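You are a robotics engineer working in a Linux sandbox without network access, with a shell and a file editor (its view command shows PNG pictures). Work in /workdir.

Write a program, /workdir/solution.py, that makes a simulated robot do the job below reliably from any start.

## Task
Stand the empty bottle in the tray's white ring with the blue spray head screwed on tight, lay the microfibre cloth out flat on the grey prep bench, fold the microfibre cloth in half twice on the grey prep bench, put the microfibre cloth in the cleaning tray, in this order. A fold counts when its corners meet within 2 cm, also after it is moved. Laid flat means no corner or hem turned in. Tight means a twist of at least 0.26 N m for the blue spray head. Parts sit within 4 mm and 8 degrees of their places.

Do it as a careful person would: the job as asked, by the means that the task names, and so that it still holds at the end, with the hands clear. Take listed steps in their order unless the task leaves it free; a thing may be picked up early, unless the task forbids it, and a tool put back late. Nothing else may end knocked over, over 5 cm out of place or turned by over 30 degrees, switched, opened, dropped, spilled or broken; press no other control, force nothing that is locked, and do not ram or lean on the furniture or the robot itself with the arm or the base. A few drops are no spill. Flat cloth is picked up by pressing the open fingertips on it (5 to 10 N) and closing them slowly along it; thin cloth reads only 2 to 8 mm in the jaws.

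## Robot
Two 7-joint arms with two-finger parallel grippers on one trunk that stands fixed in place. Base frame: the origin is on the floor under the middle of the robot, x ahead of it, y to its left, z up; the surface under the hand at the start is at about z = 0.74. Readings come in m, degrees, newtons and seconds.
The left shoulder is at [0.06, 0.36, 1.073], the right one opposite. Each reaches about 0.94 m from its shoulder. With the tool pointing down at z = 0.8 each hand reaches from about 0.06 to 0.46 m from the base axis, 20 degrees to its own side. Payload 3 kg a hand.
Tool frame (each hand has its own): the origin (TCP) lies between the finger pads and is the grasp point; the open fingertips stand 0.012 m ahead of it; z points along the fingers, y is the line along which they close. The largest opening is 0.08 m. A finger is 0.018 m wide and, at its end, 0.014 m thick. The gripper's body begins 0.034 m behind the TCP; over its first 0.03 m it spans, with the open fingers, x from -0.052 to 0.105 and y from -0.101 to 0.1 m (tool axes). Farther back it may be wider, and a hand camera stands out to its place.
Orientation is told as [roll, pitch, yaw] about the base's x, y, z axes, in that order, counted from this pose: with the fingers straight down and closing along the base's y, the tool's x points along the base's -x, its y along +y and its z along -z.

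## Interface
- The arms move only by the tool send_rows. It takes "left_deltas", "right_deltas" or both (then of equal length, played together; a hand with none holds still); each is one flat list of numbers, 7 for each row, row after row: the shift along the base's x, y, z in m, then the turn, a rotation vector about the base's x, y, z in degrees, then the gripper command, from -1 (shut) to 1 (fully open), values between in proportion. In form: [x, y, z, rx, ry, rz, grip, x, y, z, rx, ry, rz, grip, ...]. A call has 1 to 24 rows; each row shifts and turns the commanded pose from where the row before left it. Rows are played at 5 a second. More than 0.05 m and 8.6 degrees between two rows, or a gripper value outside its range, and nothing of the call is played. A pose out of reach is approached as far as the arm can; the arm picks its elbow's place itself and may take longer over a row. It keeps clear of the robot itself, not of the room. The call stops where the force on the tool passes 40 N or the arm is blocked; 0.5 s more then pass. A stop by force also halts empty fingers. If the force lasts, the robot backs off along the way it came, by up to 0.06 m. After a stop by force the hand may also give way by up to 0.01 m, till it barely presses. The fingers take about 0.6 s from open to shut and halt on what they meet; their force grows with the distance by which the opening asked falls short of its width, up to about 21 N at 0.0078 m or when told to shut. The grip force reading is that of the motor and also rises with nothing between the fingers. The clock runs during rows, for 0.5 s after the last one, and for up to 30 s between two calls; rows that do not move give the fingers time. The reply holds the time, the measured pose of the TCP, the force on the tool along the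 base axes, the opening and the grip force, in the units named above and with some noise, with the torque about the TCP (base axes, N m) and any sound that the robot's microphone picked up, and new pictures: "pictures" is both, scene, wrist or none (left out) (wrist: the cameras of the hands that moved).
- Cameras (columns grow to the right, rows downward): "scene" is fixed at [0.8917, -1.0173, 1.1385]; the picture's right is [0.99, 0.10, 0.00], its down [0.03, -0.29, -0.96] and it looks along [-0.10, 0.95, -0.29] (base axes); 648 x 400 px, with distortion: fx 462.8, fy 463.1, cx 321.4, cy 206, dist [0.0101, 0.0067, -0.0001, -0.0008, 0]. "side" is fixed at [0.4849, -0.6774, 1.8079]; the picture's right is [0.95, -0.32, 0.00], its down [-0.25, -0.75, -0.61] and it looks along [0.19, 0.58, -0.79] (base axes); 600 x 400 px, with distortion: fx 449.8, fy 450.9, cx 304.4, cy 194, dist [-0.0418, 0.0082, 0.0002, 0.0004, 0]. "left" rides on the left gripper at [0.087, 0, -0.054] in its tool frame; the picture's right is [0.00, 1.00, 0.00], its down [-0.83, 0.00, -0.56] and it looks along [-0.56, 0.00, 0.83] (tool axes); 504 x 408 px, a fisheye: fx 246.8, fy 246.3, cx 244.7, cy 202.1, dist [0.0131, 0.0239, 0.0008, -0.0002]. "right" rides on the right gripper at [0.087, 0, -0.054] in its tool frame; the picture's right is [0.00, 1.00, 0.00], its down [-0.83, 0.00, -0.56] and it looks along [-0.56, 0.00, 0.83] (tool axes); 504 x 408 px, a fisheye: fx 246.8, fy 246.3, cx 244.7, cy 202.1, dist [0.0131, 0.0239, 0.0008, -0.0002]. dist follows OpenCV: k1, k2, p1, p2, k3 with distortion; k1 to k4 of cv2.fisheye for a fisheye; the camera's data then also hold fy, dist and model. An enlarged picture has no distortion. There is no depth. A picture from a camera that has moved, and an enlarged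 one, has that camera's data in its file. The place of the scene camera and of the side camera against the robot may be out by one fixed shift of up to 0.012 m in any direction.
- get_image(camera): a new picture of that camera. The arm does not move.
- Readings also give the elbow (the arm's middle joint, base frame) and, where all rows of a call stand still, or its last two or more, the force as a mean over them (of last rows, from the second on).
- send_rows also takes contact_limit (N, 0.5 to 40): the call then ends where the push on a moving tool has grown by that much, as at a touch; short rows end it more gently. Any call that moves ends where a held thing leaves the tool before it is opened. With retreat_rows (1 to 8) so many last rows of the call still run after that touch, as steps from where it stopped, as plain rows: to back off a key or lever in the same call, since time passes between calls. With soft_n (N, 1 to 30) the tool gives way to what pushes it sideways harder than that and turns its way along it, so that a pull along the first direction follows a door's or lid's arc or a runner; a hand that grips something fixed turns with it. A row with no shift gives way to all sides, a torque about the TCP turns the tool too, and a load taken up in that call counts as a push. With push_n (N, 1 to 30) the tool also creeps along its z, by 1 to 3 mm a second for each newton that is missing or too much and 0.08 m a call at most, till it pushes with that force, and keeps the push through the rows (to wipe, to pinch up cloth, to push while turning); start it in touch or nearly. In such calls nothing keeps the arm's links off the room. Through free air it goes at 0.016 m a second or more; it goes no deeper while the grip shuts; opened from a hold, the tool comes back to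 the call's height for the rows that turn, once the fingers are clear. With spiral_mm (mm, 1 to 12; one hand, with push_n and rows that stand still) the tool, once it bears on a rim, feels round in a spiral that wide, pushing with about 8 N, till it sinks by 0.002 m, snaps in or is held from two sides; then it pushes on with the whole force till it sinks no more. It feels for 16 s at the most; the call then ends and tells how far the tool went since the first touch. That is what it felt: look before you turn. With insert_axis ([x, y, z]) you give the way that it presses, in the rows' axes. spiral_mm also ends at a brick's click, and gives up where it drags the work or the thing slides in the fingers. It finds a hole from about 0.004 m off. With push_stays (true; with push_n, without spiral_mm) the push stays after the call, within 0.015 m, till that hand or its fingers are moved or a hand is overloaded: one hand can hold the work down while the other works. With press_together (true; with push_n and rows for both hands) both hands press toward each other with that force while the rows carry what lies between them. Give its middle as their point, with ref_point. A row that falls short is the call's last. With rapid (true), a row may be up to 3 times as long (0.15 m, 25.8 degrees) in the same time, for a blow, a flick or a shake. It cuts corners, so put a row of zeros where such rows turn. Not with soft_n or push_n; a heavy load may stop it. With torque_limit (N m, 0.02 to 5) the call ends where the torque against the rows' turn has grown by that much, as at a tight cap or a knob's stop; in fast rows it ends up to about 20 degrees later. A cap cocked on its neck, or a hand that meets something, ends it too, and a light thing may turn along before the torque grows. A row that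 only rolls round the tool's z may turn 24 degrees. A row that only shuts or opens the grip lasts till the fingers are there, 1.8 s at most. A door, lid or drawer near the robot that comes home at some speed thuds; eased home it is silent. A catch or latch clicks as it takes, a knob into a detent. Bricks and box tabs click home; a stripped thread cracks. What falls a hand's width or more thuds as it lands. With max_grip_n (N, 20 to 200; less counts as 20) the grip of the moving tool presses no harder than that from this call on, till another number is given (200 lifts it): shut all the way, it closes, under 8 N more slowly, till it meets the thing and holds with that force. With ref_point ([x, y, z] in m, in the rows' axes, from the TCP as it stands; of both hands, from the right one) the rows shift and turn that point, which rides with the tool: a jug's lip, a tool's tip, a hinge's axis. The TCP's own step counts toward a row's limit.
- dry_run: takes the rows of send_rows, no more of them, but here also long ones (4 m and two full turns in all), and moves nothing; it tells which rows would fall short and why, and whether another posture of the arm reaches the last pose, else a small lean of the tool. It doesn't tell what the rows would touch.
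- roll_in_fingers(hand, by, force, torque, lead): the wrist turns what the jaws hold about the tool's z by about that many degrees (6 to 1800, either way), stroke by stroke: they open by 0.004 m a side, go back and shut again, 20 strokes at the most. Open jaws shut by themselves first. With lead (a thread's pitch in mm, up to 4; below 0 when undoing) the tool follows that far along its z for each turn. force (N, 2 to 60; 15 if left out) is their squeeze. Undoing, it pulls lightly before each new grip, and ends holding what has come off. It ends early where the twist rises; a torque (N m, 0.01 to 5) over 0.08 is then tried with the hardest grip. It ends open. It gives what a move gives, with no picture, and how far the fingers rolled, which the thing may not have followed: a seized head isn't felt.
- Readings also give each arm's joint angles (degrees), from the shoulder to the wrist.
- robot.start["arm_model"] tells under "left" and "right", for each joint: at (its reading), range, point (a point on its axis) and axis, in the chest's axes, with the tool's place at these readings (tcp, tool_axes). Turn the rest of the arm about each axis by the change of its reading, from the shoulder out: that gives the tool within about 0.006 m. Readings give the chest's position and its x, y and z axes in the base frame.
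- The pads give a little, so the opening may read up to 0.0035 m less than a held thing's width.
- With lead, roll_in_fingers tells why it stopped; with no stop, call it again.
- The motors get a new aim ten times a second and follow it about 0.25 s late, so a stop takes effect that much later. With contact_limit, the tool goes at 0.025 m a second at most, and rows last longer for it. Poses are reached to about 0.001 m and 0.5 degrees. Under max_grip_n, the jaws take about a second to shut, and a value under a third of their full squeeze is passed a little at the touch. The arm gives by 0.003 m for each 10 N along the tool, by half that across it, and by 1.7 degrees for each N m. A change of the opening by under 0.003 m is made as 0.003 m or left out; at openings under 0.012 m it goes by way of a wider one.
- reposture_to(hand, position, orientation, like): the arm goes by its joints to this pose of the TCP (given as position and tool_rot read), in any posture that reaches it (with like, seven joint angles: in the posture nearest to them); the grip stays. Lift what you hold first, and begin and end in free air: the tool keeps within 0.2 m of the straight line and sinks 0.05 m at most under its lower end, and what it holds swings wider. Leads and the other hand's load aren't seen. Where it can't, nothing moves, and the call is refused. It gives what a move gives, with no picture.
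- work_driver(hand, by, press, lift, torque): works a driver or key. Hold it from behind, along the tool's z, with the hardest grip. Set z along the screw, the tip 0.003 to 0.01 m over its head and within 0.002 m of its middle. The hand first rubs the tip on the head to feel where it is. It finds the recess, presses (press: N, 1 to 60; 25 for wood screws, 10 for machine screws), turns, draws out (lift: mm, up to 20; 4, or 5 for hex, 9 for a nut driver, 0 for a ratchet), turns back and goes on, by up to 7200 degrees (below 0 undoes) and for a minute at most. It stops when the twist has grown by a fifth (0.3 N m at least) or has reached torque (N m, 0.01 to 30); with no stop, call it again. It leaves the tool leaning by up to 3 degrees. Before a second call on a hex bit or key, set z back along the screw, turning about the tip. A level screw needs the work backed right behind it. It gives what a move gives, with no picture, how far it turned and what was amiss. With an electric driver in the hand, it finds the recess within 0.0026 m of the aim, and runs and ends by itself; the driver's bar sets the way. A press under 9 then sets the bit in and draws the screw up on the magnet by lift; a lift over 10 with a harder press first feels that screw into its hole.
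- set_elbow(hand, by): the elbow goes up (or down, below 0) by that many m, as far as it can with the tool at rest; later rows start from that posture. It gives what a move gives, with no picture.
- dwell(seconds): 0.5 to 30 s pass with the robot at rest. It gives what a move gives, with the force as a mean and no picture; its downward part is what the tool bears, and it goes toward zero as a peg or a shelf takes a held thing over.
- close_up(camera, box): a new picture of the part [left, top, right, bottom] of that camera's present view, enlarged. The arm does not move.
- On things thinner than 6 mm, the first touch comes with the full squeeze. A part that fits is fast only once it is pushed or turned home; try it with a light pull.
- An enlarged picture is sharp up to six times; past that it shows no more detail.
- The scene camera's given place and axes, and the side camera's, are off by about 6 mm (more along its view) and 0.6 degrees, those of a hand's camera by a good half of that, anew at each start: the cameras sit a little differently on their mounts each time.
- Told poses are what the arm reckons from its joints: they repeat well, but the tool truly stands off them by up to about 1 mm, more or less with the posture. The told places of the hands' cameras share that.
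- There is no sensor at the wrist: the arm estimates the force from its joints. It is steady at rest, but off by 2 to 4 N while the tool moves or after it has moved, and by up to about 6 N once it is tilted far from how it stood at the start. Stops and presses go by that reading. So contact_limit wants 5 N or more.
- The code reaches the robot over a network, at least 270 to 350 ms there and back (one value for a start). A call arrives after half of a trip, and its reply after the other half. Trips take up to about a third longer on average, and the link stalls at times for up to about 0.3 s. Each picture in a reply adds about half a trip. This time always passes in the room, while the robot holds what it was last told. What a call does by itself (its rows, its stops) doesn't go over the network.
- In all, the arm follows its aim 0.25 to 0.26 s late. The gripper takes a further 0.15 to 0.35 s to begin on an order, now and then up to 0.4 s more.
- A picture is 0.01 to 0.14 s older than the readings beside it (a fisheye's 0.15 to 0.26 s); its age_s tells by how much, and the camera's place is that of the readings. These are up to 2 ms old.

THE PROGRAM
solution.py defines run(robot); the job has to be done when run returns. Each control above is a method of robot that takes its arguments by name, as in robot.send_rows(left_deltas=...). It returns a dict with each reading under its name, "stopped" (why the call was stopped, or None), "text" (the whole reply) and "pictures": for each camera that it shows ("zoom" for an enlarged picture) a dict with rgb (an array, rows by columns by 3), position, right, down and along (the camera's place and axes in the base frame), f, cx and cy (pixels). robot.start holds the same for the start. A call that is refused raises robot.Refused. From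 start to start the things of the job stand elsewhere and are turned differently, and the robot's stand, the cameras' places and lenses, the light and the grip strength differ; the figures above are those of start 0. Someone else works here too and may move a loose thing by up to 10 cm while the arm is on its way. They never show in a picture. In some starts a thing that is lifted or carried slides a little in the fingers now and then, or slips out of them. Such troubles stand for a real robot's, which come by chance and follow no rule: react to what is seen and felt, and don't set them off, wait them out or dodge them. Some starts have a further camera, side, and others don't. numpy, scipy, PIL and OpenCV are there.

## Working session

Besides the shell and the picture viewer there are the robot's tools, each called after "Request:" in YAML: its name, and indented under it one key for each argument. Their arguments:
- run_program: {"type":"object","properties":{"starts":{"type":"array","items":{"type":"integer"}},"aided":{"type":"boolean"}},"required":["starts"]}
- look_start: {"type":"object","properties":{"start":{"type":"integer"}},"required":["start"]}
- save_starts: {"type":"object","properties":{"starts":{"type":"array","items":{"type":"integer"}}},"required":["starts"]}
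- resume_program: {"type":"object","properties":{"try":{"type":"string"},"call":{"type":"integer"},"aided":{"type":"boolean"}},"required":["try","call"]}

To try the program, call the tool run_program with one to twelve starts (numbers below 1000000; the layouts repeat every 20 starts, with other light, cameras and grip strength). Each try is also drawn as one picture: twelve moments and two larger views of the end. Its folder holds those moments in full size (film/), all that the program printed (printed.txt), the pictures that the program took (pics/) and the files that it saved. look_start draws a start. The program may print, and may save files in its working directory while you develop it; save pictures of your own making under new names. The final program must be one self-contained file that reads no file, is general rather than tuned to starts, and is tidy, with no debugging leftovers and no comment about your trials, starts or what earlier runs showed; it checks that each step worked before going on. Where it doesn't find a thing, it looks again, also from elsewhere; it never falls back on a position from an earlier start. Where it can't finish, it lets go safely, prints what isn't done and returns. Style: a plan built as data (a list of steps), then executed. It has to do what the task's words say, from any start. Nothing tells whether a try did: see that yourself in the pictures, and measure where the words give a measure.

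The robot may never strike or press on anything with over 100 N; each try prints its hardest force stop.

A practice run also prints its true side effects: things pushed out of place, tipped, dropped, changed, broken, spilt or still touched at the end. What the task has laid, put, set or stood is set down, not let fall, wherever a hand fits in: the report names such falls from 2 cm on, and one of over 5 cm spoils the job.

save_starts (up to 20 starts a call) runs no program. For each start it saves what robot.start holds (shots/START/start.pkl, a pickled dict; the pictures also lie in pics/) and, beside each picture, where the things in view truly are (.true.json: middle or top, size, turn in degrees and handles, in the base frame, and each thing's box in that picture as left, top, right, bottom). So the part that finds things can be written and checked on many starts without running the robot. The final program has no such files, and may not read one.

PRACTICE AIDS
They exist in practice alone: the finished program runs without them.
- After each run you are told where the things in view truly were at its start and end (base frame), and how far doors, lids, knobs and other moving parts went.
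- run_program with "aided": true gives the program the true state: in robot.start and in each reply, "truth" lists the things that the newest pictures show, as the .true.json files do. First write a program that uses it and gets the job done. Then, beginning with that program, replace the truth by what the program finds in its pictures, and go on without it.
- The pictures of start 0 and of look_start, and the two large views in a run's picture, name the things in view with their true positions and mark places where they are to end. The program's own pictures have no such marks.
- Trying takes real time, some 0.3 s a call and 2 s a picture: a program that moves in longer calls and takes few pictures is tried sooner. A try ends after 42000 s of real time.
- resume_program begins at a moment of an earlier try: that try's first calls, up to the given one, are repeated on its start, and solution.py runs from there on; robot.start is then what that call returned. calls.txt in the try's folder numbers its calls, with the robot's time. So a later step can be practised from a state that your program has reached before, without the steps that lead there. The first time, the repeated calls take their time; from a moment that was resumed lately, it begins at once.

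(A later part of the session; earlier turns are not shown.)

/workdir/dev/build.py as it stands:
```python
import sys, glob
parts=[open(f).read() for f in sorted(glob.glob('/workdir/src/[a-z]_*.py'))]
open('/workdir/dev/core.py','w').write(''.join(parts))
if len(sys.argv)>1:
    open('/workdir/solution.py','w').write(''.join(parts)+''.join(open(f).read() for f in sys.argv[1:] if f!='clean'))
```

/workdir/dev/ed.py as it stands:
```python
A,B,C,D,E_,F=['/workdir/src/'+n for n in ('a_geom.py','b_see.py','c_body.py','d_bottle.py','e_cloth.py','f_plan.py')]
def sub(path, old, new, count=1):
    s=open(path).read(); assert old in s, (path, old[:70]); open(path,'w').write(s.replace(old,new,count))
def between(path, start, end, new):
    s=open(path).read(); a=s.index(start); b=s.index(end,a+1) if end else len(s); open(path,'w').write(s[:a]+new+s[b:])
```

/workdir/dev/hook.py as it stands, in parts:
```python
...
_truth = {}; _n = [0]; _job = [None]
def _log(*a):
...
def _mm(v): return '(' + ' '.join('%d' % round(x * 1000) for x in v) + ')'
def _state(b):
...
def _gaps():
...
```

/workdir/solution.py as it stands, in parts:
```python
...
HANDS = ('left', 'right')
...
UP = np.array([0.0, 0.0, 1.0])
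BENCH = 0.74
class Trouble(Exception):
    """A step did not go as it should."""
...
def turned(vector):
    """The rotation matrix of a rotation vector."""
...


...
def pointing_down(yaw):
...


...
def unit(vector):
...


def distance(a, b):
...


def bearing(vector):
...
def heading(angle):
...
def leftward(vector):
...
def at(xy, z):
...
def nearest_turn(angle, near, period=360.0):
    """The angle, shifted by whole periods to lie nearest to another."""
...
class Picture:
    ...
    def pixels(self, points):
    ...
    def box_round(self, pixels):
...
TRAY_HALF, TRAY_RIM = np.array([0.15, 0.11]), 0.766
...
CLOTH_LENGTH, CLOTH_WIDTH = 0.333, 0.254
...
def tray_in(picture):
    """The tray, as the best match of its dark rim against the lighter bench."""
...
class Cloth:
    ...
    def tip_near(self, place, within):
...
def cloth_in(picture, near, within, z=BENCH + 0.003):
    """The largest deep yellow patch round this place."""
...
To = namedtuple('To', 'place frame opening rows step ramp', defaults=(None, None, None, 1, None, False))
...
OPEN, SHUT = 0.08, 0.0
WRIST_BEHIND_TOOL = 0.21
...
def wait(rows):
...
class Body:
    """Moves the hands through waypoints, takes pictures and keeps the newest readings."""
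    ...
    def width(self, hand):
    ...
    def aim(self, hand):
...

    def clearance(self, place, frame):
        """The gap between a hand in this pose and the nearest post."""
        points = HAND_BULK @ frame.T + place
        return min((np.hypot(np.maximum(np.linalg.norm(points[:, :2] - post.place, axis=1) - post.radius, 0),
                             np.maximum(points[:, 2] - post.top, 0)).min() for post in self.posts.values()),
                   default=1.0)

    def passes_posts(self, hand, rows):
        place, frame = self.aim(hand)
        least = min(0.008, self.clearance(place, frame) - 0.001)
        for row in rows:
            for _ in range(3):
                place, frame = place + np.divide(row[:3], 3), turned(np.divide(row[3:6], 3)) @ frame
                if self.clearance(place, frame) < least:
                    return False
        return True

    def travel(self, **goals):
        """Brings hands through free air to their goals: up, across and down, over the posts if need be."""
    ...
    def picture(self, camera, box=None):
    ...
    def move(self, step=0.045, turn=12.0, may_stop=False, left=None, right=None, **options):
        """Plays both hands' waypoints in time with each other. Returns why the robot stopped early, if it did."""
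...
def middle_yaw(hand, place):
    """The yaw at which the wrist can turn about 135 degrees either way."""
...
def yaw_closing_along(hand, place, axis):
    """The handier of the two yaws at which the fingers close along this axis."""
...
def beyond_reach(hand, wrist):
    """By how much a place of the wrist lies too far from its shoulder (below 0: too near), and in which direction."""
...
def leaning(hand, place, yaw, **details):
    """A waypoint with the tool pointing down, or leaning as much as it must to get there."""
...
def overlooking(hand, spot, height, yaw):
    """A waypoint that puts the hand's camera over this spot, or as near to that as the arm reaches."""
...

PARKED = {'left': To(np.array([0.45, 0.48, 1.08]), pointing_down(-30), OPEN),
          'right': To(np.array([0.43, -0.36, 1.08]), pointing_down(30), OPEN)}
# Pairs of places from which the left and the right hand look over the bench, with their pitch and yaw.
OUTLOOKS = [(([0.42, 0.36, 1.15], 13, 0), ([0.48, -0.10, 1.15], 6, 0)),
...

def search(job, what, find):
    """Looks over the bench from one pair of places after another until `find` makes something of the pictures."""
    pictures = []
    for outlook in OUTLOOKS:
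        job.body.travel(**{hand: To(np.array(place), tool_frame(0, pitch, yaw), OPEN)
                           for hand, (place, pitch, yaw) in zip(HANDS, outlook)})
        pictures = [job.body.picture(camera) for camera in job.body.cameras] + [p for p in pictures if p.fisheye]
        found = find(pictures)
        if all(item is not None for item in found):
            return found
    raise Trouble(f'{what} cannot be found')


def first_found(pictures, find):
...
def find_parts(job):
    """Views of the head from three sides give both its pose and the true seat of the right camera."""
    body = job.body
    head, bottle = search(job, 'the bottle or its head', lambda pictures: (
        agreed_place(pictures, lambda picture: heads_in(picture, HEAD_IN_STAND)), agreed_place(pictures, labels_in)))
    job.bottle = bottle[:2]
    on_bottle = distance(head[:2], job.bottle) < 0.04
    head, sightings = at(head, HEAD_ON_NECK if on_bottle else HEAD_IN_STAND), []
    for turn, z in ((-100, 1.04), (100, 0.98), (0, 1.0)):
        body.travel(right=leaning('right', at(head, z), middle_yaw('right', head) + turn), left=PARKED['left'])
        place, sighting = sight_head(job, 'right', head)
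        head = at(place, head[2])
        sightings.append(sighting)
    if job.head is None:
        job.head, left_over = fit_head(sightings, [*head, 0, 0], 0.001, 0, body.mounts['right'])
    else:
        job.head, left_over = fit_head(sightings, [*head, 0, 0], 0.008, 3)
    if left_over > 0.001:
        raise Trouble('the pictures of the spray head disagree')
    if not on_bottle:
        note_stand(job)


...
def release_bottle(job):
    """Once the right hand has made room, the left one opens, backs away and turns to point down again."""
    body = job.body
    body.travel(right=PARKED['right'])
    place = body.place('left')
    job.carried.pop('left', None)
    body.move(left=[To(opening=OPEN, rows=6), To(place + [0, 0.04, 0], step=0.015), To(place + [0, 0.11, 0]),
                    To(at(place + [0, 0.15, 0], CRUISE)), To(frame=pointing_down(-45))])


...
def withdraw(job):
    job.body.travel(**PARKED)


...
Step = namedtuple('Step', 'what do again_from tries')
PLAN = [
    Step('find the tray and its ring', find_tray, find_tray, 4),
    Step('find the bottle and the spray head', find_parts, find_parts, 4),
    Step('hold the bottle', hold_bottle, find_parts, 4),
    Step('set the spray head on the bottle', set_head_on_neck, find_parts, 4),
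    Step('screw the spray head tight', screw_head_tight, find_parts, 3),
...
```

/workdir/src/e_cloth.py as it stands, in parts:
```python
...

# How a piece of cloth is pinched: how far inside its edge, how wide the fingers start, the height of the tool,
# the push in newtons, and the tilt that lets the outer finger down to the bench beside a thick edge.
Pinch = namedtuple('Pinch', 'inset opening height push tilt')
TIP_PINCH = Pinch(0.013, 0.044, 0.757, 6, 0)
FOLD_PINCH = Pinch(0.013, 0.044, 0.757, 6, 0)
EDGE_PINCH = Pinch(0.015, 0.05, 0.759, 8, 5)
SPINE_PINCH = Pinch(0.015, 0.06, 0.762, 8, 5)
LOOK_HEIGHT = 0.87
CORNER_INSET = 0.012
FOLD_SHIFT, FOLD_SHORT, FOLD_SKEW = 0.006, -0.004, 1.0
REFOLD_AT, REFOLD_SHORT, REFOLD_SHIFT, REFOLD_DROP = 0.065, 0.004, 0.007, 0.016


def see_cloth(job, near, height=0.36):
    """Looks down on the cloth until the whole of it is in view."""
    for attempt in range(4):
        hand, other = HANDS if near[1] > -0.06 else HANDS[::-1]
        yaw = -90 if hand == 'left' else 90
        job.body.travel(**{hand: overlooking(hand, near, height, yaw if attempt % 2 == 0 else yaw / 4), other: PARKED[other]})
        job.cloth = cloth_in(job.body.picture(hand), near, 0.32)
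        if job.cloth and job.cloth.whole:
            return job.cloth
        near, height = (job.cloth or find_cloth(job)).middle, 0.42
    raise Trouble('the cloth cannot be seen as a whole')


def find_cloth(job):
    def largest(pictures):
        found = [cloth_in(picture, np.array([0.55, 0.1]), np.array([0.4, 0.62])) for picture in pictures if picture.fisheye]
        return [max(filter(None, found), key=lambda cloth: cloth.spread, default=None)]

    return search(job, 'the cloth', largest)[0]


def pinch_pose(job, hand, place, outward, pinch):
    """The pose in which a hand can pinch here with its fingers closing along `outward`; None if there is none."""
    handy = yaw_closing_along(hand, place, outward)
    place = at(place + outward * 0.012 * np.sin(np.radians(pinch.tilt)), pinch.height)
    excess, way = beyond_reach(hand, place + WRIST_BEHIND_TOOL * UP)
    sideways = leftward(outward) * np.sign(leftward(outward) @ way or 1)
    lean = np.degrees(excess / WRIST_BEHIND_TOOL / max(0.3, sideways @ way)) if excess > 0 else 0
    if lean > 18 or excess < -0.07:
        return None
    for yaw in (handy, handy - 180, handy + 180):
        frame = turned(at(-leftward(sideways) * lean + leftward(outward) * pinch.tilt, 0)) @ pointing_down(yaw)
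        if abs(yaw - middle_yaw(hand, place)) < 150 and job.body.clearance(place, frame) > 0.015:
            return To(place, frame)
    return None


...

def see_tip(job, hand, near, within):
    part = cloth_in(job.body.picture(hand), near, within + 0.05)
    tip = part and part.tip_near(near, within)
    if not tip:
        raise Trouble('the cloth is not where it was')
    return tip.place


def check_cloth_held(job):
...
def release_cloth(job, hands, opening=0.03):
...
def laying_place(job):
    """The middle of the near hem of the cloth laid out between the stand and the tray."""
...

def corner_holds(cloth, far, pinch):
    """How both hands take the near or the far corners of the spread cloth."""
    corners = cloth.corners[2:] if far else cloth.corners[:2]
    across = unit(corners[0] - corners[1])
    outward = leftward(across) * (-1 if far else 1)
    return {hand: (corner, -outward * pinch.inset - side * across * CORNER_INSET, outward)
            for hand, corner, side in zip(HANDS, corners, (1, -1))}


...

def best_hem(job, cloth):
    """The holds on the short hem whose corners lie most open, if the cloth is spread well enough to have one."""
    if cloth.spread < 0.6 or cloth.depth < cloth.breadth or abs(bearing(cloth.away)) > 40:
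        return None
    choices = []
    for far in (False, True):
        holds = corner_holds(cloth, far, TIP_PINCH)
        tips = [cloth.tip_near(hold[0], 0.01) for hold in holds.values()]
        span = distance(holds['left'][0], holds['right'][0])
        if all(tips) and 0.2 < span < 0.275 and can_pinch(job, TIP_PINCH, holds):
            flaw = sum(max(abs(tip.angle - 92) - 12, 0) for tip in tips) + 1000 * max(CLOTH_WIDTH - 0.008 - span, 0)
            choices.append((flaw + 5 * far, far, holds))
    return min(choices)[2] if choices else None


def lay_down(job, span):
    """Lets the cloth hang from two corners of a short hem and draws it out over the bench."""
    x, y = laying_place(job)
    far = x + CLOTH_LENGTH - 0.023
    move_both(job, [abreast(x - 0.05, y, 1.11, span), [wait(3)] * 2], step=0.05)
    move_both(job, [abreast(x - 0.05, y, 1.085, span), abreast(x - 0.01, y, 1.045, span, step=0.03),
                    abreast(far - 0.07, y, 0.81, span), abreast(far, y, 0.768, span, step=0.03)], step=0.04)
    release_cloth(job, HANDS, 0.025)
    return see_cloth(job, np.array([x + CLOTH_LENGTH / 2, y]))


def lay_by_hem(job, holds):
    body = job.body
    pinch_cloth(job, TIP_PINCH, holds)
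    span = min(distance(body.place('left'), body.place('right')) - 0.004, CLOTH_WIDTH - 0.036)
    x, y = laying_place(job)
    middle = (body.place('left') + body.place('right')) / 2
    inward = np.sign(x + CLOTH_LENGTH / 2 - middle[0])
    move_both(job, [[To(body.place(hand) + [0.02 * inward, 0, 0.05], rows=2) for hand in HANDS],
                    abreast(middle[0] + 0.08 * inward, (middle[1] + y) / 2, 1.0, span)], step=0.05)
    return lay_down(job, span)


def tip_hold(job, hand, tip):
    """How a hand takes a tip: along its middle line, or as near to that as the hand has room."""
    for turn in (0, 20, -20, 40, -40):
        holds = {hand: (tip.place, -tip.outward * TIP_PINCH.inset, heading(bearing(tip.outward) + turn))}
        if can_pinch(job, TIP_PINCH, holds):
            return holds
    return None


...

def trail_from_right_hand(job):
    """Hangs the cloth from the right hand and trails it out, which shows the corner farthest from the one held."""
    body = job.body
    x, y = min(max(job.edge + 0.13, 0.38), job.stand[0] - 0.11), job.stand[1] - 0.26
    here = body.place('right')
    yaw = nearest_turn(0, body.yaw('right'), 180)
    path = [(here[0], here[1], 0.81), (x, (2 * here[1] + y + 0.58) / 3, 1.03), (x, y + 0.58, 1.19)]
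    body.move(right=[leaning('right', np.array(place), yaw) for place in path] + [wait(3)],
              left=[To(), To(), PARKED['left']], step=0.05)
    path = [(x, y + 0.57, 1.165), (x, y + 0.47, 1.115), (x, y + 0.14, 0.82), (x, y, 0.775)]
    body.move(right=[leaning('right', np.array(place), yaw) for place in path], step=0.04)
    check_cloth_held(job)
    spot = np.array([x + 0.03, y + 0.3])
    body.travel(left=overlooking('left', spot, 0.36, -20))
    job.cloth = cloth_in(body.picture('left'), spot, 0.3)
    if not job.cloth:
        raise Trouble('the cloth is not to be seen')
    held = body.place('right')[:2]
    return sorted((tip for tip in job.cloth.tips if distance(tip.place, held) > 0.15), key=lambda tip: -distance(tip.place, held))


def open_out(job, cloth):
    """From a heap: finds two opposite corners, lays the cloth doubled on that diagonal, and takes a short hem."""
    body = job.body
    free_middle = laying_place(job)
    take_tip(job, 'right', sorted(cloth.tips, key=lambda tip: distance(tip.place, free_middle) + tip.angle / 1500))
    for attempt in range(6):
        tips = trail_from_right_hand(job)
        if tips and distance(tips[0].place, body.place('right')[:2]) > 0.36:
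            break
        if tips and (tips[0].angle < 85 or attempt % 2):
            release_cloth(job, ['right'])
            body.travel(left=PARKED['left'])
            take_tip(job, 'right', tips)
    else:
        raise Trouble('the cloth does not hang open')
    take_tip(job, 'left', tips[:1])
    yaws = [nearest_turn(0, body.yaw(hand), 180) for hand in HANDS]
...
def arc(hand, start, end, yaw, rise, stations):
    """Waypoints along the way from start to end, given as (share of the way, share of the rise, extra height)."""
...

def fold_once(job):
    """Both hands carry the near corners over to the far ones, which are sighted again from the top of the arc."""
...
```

```bash
cd /workdir; cat > /tmp/e1.py <<'EOF'
import sys; sys.path.insert(0,'/workdir/dev')
from ed import *
# parking
between(D, "PARKED = {", "# Pairs of places", "")
sub(D, '''def search(job, what, find):''', '''def parked(job, hand):
    """Where a hand waits out of the other's way."""
    if hand == 'right':
        return To(np.array([0.43, -0.36, 1.08]), pointing_down(30), OPEN)
    return To(np.array([0.43, job.tray.middle[1] + 0.1 if job.tray else 0.48, 1.08]), pointing_down(-30), OPEN)


def travel_alone(job, **goals):
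    """As `Body.travel`, while a hand that has no goal and carries nothing makes room."""
    job.body.travel(**{hand: goals.get(hand) or parked(job, hand) for hand in HANDS if hand in goals or hand not in job.carried})


def search(job, what, find):''')
sub(D, "body.travel(right=leaning('right', at(head, z), middle_yaw('right', head) + turn), left=PARKED['left'])", "travel_alone(job, right=leaning('right', at(head, z), middle_yaw('right', head) + turn))")
sub(D, "body.travel(right=PARKED['right'])", "body.travel(right=parked(job, 'right'))")
sub(F, "job.body.travel(**PARKED)", "travel_alone(job)")
between(E_, "# How a piece of cloth is pinched", "def find_cloth", '''# How a piece of cloth is pinched: how far inside its edge, how wide the fingers start, the height of the tool,
# the push in newtons, and the tilt that lets the outer finger down to the bench beside the edge.
Pinch = namedtuple('Pinch', 'inset opening height push tilt')
# Where it is pinched: a tip of its outline, the offset from there along the edge, and the way out over that edge.
Hold = namedtuple('Hold', 'tip offset outward')
TIP_PINCH = Pinch(0.013, 0.044, 0.757, 6, 3)
DEEP_PINCH = Pinch(0.034, 0.05, 0.757, 7, 0)
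FOLD_PINCH = Pinch(0.013, 0.044, 0.757, 6, 0)
EDGE_PINCH = Pinch(0.015, 0.05, 0.759, 8, 5)
SPINE_PINCH = Pinch(0.015, 0.06, 0.762, 8, 5)
LOOK_HEIGHT = 0.87
CORNER_INSET = 0.012
FOLD_AT, FOLD_SHIFT, FOLD_SHORT, FOLD_RELEASE = 0.04, 0.0, -0.002, 0.025
REFOLD_AT, REFOLD_SHORT, REFOLD_SHIFT, REFOLD_DROP = 0.065, 0.018, 0.007, 0.016


def see_cloth(job, near, height=0.36):
    """Looks down on the cloth until the whole of it is in view."""
    for attempt in range(4):
        hand = 'left' if near[1] > -0.06 else 'right'
        yaw = -90 if hand == 'left' else 90
        travel_alone(job, **{hand: overlooking(hand, near, height, yaw if attempt % 2 == 0 else yaw / 4)})
        job.cloth = cloth_in(job.body.picture(hand), near, 0.32)
        if job.cloth and job.cloth.whole:
            return job.cloth
        near, height = (job.cloth or find_cloth(job)).middle, 0.42
    raise Trouble('the cloth cannot be seen as a whole')


''')
between(E_, "def pinch_pose", "def see_tip", '''def pinch_pose(job, hand, hold, pinch):
    """The pose in which a hand can pinch there, its fingers closing across the edge; None if there is none."""
    outward = hold.outward
    place = at(hold.tip + hold.offset + outward * (0.012 * np.sin(np.radians(pinch.tilt)) - pinch.inset), pinch.height)
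    handy = yaw_closing_along(hand, place, outward)
    excess, way = beyond_reach(hand, place + WRIST_BEHIND_TOOL * (UP + at(outward, 0) * np.sin(np.radians(pinch.tilt))))
    sideways = leftward(outward) * np.sign(leftward(outward) @ way or 1)
    lean = np.degrees(excess / WRIST_BEHIND_TOOL / max(0.3, sideways @ way)) if excess > 0 else 0
    if lean > 18 or excess < -0.07:
        return None
    for yaw in (handy, handy - 180, handy + 180):
        frame = turned(at(-leftward(sideways) * lean + leftward(outward) * pinch.tilt, 0)) @ pointing_down(yaw)
        if abs(yaw - middle_yaw(hand, place)) < 150 and job.body.clearance(place, frame) > 0.015:
            return To(place, frame)
    return None


def pinch_poses(job, holds, pinch):
    poses = {hand: pinch_pose(job, hand, hold, pinch) for hand, hold in holds.items()}
    if not all(poses.values()):
        raise Trouble('the cloth lies where a hand cannot take it')
    return poses


def can_pinch(job, holds, pinch):
    return all(pinch_pose(job, hand, hold, pinch) for hand, hold in holds.items())


def close_on_cloth(job, holds, pinch):
    """Presses the open fingertips on the cloth and shuts them slowly."""
    body = job.body
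    body.move(step=0.03, **{hand: [To(pose.place + 0.07 * UP, pose.frame, pinch.opening), To(pose.place + 0.012 * UP), wait(1),
                                   To(pose.place), wait(1)] for hand, pose in pinch_poses(job, holds, pinch).items()})
    sink = 0.002 * UP * (pinch.tilt > 3)
    job.carried.update(dict.fromkeys(holds, 'cloth'))
    if body.move(push_n=pinch.push, may_stop=True,
                 **{hand: [wait(2), To(body.aim(hand)[0] - sink, opening=SHUT, rows=5, ramp=True), wait(2)] for hand in holds}):
        body.move(**{hand: To(opening=SHUT, rows=4) for hand in holds})


def pinch_cloth(job, holds, pinch):
    """Pinches the cloth with one hand or both, after a look from close by. A hand that misses takes more cloth next time.

    Returns the holds as they were found to be.
    """
    body, holds, missing = job.body, dict(holds), list(holds)
    wider = pinch._replace(inset=pinch.inset + 0.005, opening=pinch.opening + 0.006, tilt=5)
    for attempt, pinch in enumerate((pinch, wider, DEEP_PINCH._replace(height=pinch.height))):
        poses = pinch_poses(job, {hand: holds[hand] for hand in missing}, pinch)
        travel_alone(job, **{hand: To(at(pose.place, LOOK_HEIGHT), pose.frame, OPEN) for hand, pose in poses.items()})
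        for hand in missing:
            holds[hand] = holds[hand]._replace(tip=see_tip(job, hand, holds[hand].tip, 0.04 if attempt else 0.022))
        close_on_cloth(job, {hand: holds[hand] for hand in missing}, pinch)
        missing = [hand for hand in missing if body.width(hand) < 0.001]
        if not missing:
            return holds
        body.move(**{hand: To(body.place(hand) + 0.02 * UP) for hand in missing})
    raise Trouble('the cloth does not come between the fingers')


''')
between(E_, "def corner_holds", "def best_hem", '''def corner_holds(cloth, far, inset):
    """How both hands take the near or the far hem of the spread cloth, this far from its corners."""
    corners = cloth.corners[2:] if far else cloth.corners[:2]
    across = unit(corners[0] - corners[1])
    outward = leftward(across) * (-1 if far else 1)
    return {hand: Hold(corner, -side * across * inset, outward) for hand, corner, side in zip(HANDS, corners, (1, -1))}


''')
sub(E_, "corner_holds(cloth, far, TIP_PINCH)", "corner_holds(cloth, far, CORNER_INSET)")
sub(E_, "cloth.tip_near(hold[0], 0.01)", "cloth.tip_near(hold.tip, 0.01)")
sub(E_, "distance(holds['left'][0], holds['right'][0])", "distance(holds['left'].tip, holds['right'].tip)")
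sub(E_, "can_pinch(job, TIP_PINCH, holds):\n            flaw", "can_pinch(job, holds, TIP_PINCH):\n            flaw")
sub(E_, "    pinch_cloth(job, TIP_PINCH, holds)\n    span", "    pinch_cloth(job, holds, TIP_PINCH)\n    span")
between(E_, "def tip_hold", "def trail_from_right_hand", '''def tip_hold(job, hand, tips):
    """How a hand takes the first of these tips that it can get at: along its middle line, or as near to that as there is room."""
    for tip in tips:
        for turn in (0, 20, -20, 40, -40):
            outward = heading(bearing(tip.outward) + turn)
            holds = {hand: Hold(tip.place, (outward - tip.outward) * TIP_PINCH.inset, outward)}
            if can_pinch(job, holds, TIP_PINCH):
                return holds
    return None


def take_tip(job, hand, tips):
    holds = tip_hold(job, hand, tips)
    if not holds:
        raise Trouble('no corner of the cloth can be taken')
    pinch_cloth(job, holds, TIP_PINCH)


def fetch_cloth(job, tips):
    """The left hand brings the cloth to where the right one can take it."""
    take_tip(job, 'left', tips)
    here, (x, y), yaw = job.body.place('left'), laying_place(job), job.body.yaw('left')
    path = [at(here, 0.85), ((here[0] + x) / 2, (here[1] + y) / 2, 1.05), (x + 0.06, y, 1.05), (x + 0.06, y - 0.15, 0.78)]
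    job.body.move(left=[leaning('left', np.array(place), yaw) for place in path], step=0.04)
    release_cloth(job, ['left'])
    return see_cloth(job, np.array([x + 0.06, y - 0.03]))


''')
sub(E_, "left=[To(), To(), PARKED['left']], step=0.05)", "step=0.05)")
sub(E_, "[wait(3)],\n              step=0.05)", "[wait(3)], step=0.05)")
sub(E_, "    body.move(right=[leaning('right', np.array(place), yaw) for place in path] + [wait(3)]", "    travel_alone(job)\n    body.move(right=[leaning('right', np.array(place), yaw) for place in path] + [wait(3)]")
sub(E_, '''    free_middle = laying_place(job)
    take_tip(job, 'right', sorted(cloth.tips, key=lambda tip: distance(tip.place, free_middle) + tip.angle / 1500))
''', '''    tips = sorted(cloth.tips, key=lambda tip: distance(tip.place, laying_place(job)) + tip.angle / 1500)
    if not tip_hold(job, 'right', tips):
        return fetch_cloth(job, tips)
    take_tip(job, 'right', tips)
''')
sub(E_, "            body.travel(left=PARKED['left'])\n", "")
sub(C, "        for _ in range(3):\n            stop = self.move(step=0.05", "        goals = {hand: goal for hand, goal in goals.items() if not self.is_at(hand, goal)}\n        stop = None\n        for _ in range(3 if goals else 0):\n            stop = self.move(step=0.05")
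sub(C, "    def clearance(self", '''    def is_at(self, hand, goal):
        place, frame = self.aim(hand)
        return (distance(place, goal.place) < 0.001 and np.allclose(frame, goal.frame, atol=0.01)
                and goal.opening in (None, self.openings[hand]))

    def clearance(self''')
between(E_, "def fold_once", None, '''def pat(job, hand, spots, yaw, z, opening=0.012, clear=0.035):
    """Presses the cloth down at these spots with the fingertips."""
    travel_alone(job, **{hand: leaning(hand, at(spots[0], z + 0.06), yaw, opening=opening)})
    path = []
    for spot in spots:
        above = leaning(hand, at(spot, z + clear), yaw)
        path += [above, To(at(spot, z), rows=2), wait(2), above]
    job.body.move(step=0.04, **{hand: path})


def fold_once(job):
    """Both hands carry the near hem over to the far one, whose corners are sighted again from the top of the arc."""
    body, cloth = job.body, job.cloth
    pinch_cloth(job, corner_holds(cloth, False, FOLD_AT), FOLD_PINCH)
    starts = {hand: body.place(hand)[:2] for hand in HANDS}
    yaws = {hand: body.yaw(hand) for hand in HANDS}
    far = dict(zip(HANDS, cloth.corners[2:]))
    rise = (CLOTH_LENGTH / 2 - 0.017 - FOLD_PINCH.inset) * 0.85 + 0.01
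    body.move(step=0.035, **{hand: arc(hand, starts[hand], starts[hand] + cloth.away * (CLOTH_LENGTH - 0.06), yaws[hand], rise,
                                       ((0.08, 0, 0.035), (0.3, 0.8, 0), (0.5, 1, 0))) + [wait(1)] for hand in HANDS})
    check_cloth_held(job)
    far = {hand: see_tip(job, hand, far[hand] - 0.012 * cloth.away, 0.035) for hand in HANDS}
    across = unit(far['left'] - far['right'])
    away = -leftward(across)
    half_span = (starts['left'] - starts['right']) @ across / 2 + 0.001
    paths = {}
    for hand, side in zip(HANDS, (1, -1)):
        overhang = CLOTH_LENGTH - (far[hand] - starts[hand]) @ away
        skew = FOLD_SHIFT / (CLOTH_LENGTH / 2)
        end = ((far['left'] + far['right']) / 2 - away * (overhang + FOLD_SHORT - side * skew * half_span)
               + across * (side * half_span - skew * (CLOTH_LENGTH / 2 - overhang)))
        paths[hand] = arc(hand, starts[hand], end, nearest_turn(bearing(across) - np.degrees(skew), yaws[hand], 180), rise,
                          ((0.7, 0.8, 0), (0.92, 0, 0.035), (1, 0, 0.01))) + [wait(1)]
    body.move(step=0.035, **paths)
    check_cloth_held(job)
    release_cloth(job, HANDS, FOLD_RELEASE)
    cloth = see_cloth(job, (far['left'] + far['right']) / 2 - away * CLOTH_LENGTH / 4, 0.3)
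    if not is_folded(cloth, CLOTH_LENGTH / 2, CLOTH_WIDTH):
        raise Trouble('the corners of the first fold do not meet')


def is_folded(cloth, depth, breadth):
    return abs(cloth.depth - depth) < 0.03 and abs(cloth.breadth - breadth) < 0.03


def fold_again(job):
    """The left hand carries the left end, both layers, over to the right end."""
    body, cloth = job.body, job.cloth
    across = unit(cloth.corners[2] - cloth.corners[3])
    away = -leftward(across)
    holds = pinch_cloth(job, {'left': Hold(cloth.corners[2], -away * REFOLD_AT, across)}, EDGE_PINCH)
    start, yaw = body.place('left')[:2], body.yaw('left')
    breadth = (holds['left'].tip - cloth.corners[3]) @ across
    rise = (CLOTH_WIDTH / 2 - 0.025) * 0.85 + 0.015
    body.move(left=arc('left', start, start - across * (CLOTH_WIDTH - 0.05), yaw, rise,
                       ((0.08, 0, 0.032), (0.3, 0.85, 0), (0.5, 1, 0))) + [wait(1)], step=0.03)
    check_cloth_held(job)
    corner = see_tip(job, 'left', cloth.corners[3] + 0.008 * across, 0.03)
    overhang = breadth - (start - corner) @ across
    end = corner - away * (REFOLD_AT - REFOLD_SHIFT) + across * (overhang + REFOLD_SHORT)
    body.move(left=arc('left', start, end, yaw, rise, ((0.7, 0.85, 0), (0.92, 0, 0.042), (1, 0, REFOLD_DROP + 0.002))) + [wait(1)],
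              step=0.03)
    check_cloth_held(job)
    release_cloth(job, ['left'], 0.045)
    cloth = see_cloth(job, corner - away * CLOTH_LENGTH / 4 + across * CLOTH_WIDTH / 4, 0.28)
    if not is_folded(cloth, CLOTH_LENGTH / 2, CLOTH_WIDTH / 2):
        raise Trouble('the corners of the second fold do not meet')


def stow_cloth(job):
    """The left hand draws the folded cloth by its spine over the bench and the rim into the tray."""
    body = job.body
    travel_alone(job, left=overlooking('left', job.tray.middle - [0.03, 0.05], 0.4, -90))
    job.tray = tray_in(body.picture('left')) or search(job, 'the tray', lambda pictures: [first_found(pictures, tray_in)])[0]
    cloth = job.cloth
    spine_middle = (cloth.box[0] + cloth.box[2]) / 2
    pinch_cloth(job, {'left': Hold(cloth.corners[0], spine_middle - cloth.corners[0], cloth.across)}, SPINE_PINCH)
    start, along = body.place('left')[:2], job.tray.along
    across = leftward(along)
    end = job.tray.middle - along * 0.028 + across * 0.055
    yaw = nearest_turn(bearing(along), body.yaw('left'), 180)
    path = [(start + 0.01 * cloth.across, 0.775), (end - across * 0.215, 0.785), (end - across * 0.185, 0.797),
            (end - across * 0.05, 0.797), (end, 0.772)]
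    body.move(left=[leaning('left', at(place, z), yaw) for place, z in path] + [wait(1)], step=0.03)
    check_cloth_held(job)
    release_cloth(job, ['left'], 0.04)
    cloth = see_cloth(job, end - across * 0.05, 0.33)
    offsets = (cloth.outline - job.tray.middle) @ np.stack([along, across], 1)
    if (np.abs(offsets) > TRAY_HALF).any():
        raise Trouble('the cloth does not lie within the tray')
''')
EOF
python /tmp/e1.py; grep -n PARKED src/*; grep -n "def trail_from_right_hand" -A 14 src/e_cloth.py
cat > dev/x1.py <<'EOF'

# ================= parallel experiment
def _rel(job, tag):
    _state(job.body); c = np.array(_truth['microfibre cloth']['own_corners']); c[:, 2] -= .74
    h, d = _gaps(); away, across = job.cloth.away, job.cloth.across
    R = np.array([[*away, 0], [*across, 0], [0, 0, 1]]); c = c[_order[0]] @ R.T
    if tag.startswith('f1'): s = ' '.join(_mm([*(c[a] - c[b])[:2], c[a][2], c[b][2]]) for a, b in ((1, 0), (3, 2)))
    else: s = 'z%d ' % round(c[0][2] * 1000) + ' '.join(_mm([*(c[a] - c[0])[:2], c[a][2]]) for a in (1, 3, 2)) + ' xy %d 3d %d' % (h.max(), d.max())
    _log('##', tag, s, 'top%d' % (_truth['microfibre cloth']['top_z'] * 1000 - 740), 'd%.0f b%.0f' % (job.cloth.depth * 1000, job.cloth.breadth * 1000))
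_order = [None]
def _note_order(job):
    _state(job.body); c = np.array(_truth['microfibre cloth']['own_corners'])[:, :2]
    _order[0] = [int(np.argmin(np.linalg.norm(c - job.cloth.corners[k], axis=1))) for k in (3, 1, 2, 0)]   # far right, near right, far left, near left
def _side(job):
    where = job.cloth.middle
    p = job.body.picture('scene'); job.body.picture('scene', p.box_round(p.pixels(np.array([at(where + d, BENCH) for d in ([.09, .05], [-.09, -.05])]))))
_V1 = [(0.04, Pinch(0.032, 0.05, 0.757, 6, 0)), (0.045, Pinch(0.008, 0.04, 0.757, 6, 3)), (0.055, Pinch(0.013, 0.044, 0.757, 6, 3)), (0.016, Pinch(0.034, 0.05, 0.757, 6, 0))]
_V2 = [(0.065, Pinch(0.015, 0.05, 0.759, 8, 5)), (0.045, Pinch(0.010, 0.044, 0.759, 8, 5)), (0.08, Pinch(0.010, 0.044, 0.759, 8, 5))]
_cycle = [0]
def _f1(job):
    global FOLD_AT, FOLD_PINCH
    _cycle[0] += 1; k = (_S + _cycle[0]) % 4; FOLD_AT, FOLD_PINCH = _V1[k]; _note_order(job)
    _log('## flat t%d' % job.body.readings['time'], _truth['microfibre cloth']['lies_open'])
    try: fold_once(job)
    finally: _rel(job, 'f1 v%d' % k)
    if (_S // 4 + _cycle[0]) % 2:
        c = job.cloth
        pat(job, 'left', [c.box[0] + c.away * 0.016 - c.across * s for s in (0.02, 0.073, 0.127, 0.18, 0.234)], nearest_turn(bearing(c.away), 0, 180), 0.757, clear=0.03)
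        see_cloth(job, c.middle, 0.3); _rel(job, 'f1 patted')
def _f2(job):
    global REFOLD_AT, EDGE_PINCH
    k = (_S + _cycle[0]) % 3; REFOLD_AT, EDGE_PINCH = _V2[k]
    try: fold_again(job)
    finally: _rel(job, 'f2 v%d' % k)
    _side(job); c = job.cloth; yaw = nearest_turn(bearing(c.across), -90, 180)
    pat(job, 'left', [c.box[2] - c.across * 0.022 - c.away * s for s in (0.03, 0.085, 0.14)], yaw, 0.7635)
    see_cloth(job, c.middle, 0.28); _rel(job, 'f2 loop'); c = job.cloth
    pat(job, 'left', [c.box[3] + c.across * s - c.away * 0.032 for s in (0.07, 0.025)], yaw, 0.7635)
    see_cloth(job, c.middle, 0.28); _rel(job, 'f2 corn'); _side(job)
def _stow(job):
    try: stow_cloth(job)
    finally: _rel(job, 'tray')
def _lay(job): _log('== lay'); _try(lay_flat, job)
def _try(f, job):
    try: f(job)
    except Exception as e: _log('!!', repr(e)); raise
def _lay2(job): _lay(job)
def _mk(f): return lambda job: _try(f, job)
PLAN[6:10] = [Step('lay', _lay, _lay, 5), Step('f1', _mk(_f1), _lay, 2), Step('f2', _mk(_f2), _lay, 2),
              Step('lay2', _lay2, _lay2, 4), Step('f1', _mk(_f1), _lay2, 2), Step('f2', _mk(_f2), _lay2, 2), Step('stow', _mk(_stow), _lay2, 1)]
EOF
python dev/build.py dev/hook.py dev/x1.py; python -m pyflakes solution.py 2>/dev/null | head; python -c "import solution"
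```

```text
226:def trail_from_right_hand(job):
227-    """Hangs the cloth from the right hand and trails it out, which shows the corner farthest from the one held."""
228-    body = job.body
229-    x, y = min(max(job.edge + 0.13, 0.38), job.stand[0] - 0.11), job.stand[1] - 0.26
230-    here = body.place('right')
231-    yaw = nearest_turn(0, body.yaw('right'), 180)
232-    path = [(here[0], here[1], 0.81), (x, (2 * here[1] + y + 0.58) / 3, 1.03), (x, y + 0.58, 1.19)]
233-    travel_alone(job)
234-    body.move(right=[leaning('right', np.array(place), yaw) for place in path] + [wait(3)], step=0.05)
235-    path = [(x, y + 0.57, 1.165), (x, y + 0.47, 1.115), (x, y + 0.14, 0.82), (x, y, 0.775)]
236-    body.move(right=[leaning('right', np.array(place), yaw) for place in path], step=0.04)
237-    check_cloth_held(job)
238-    spot = np.array([x + 0.03, y + 0.3])
239-    body.travel(left=overlooking('left', spot, 0.36, -20))
240-    job.cloth = cloth_in(body.picture('left'), spot, 0.3)
```

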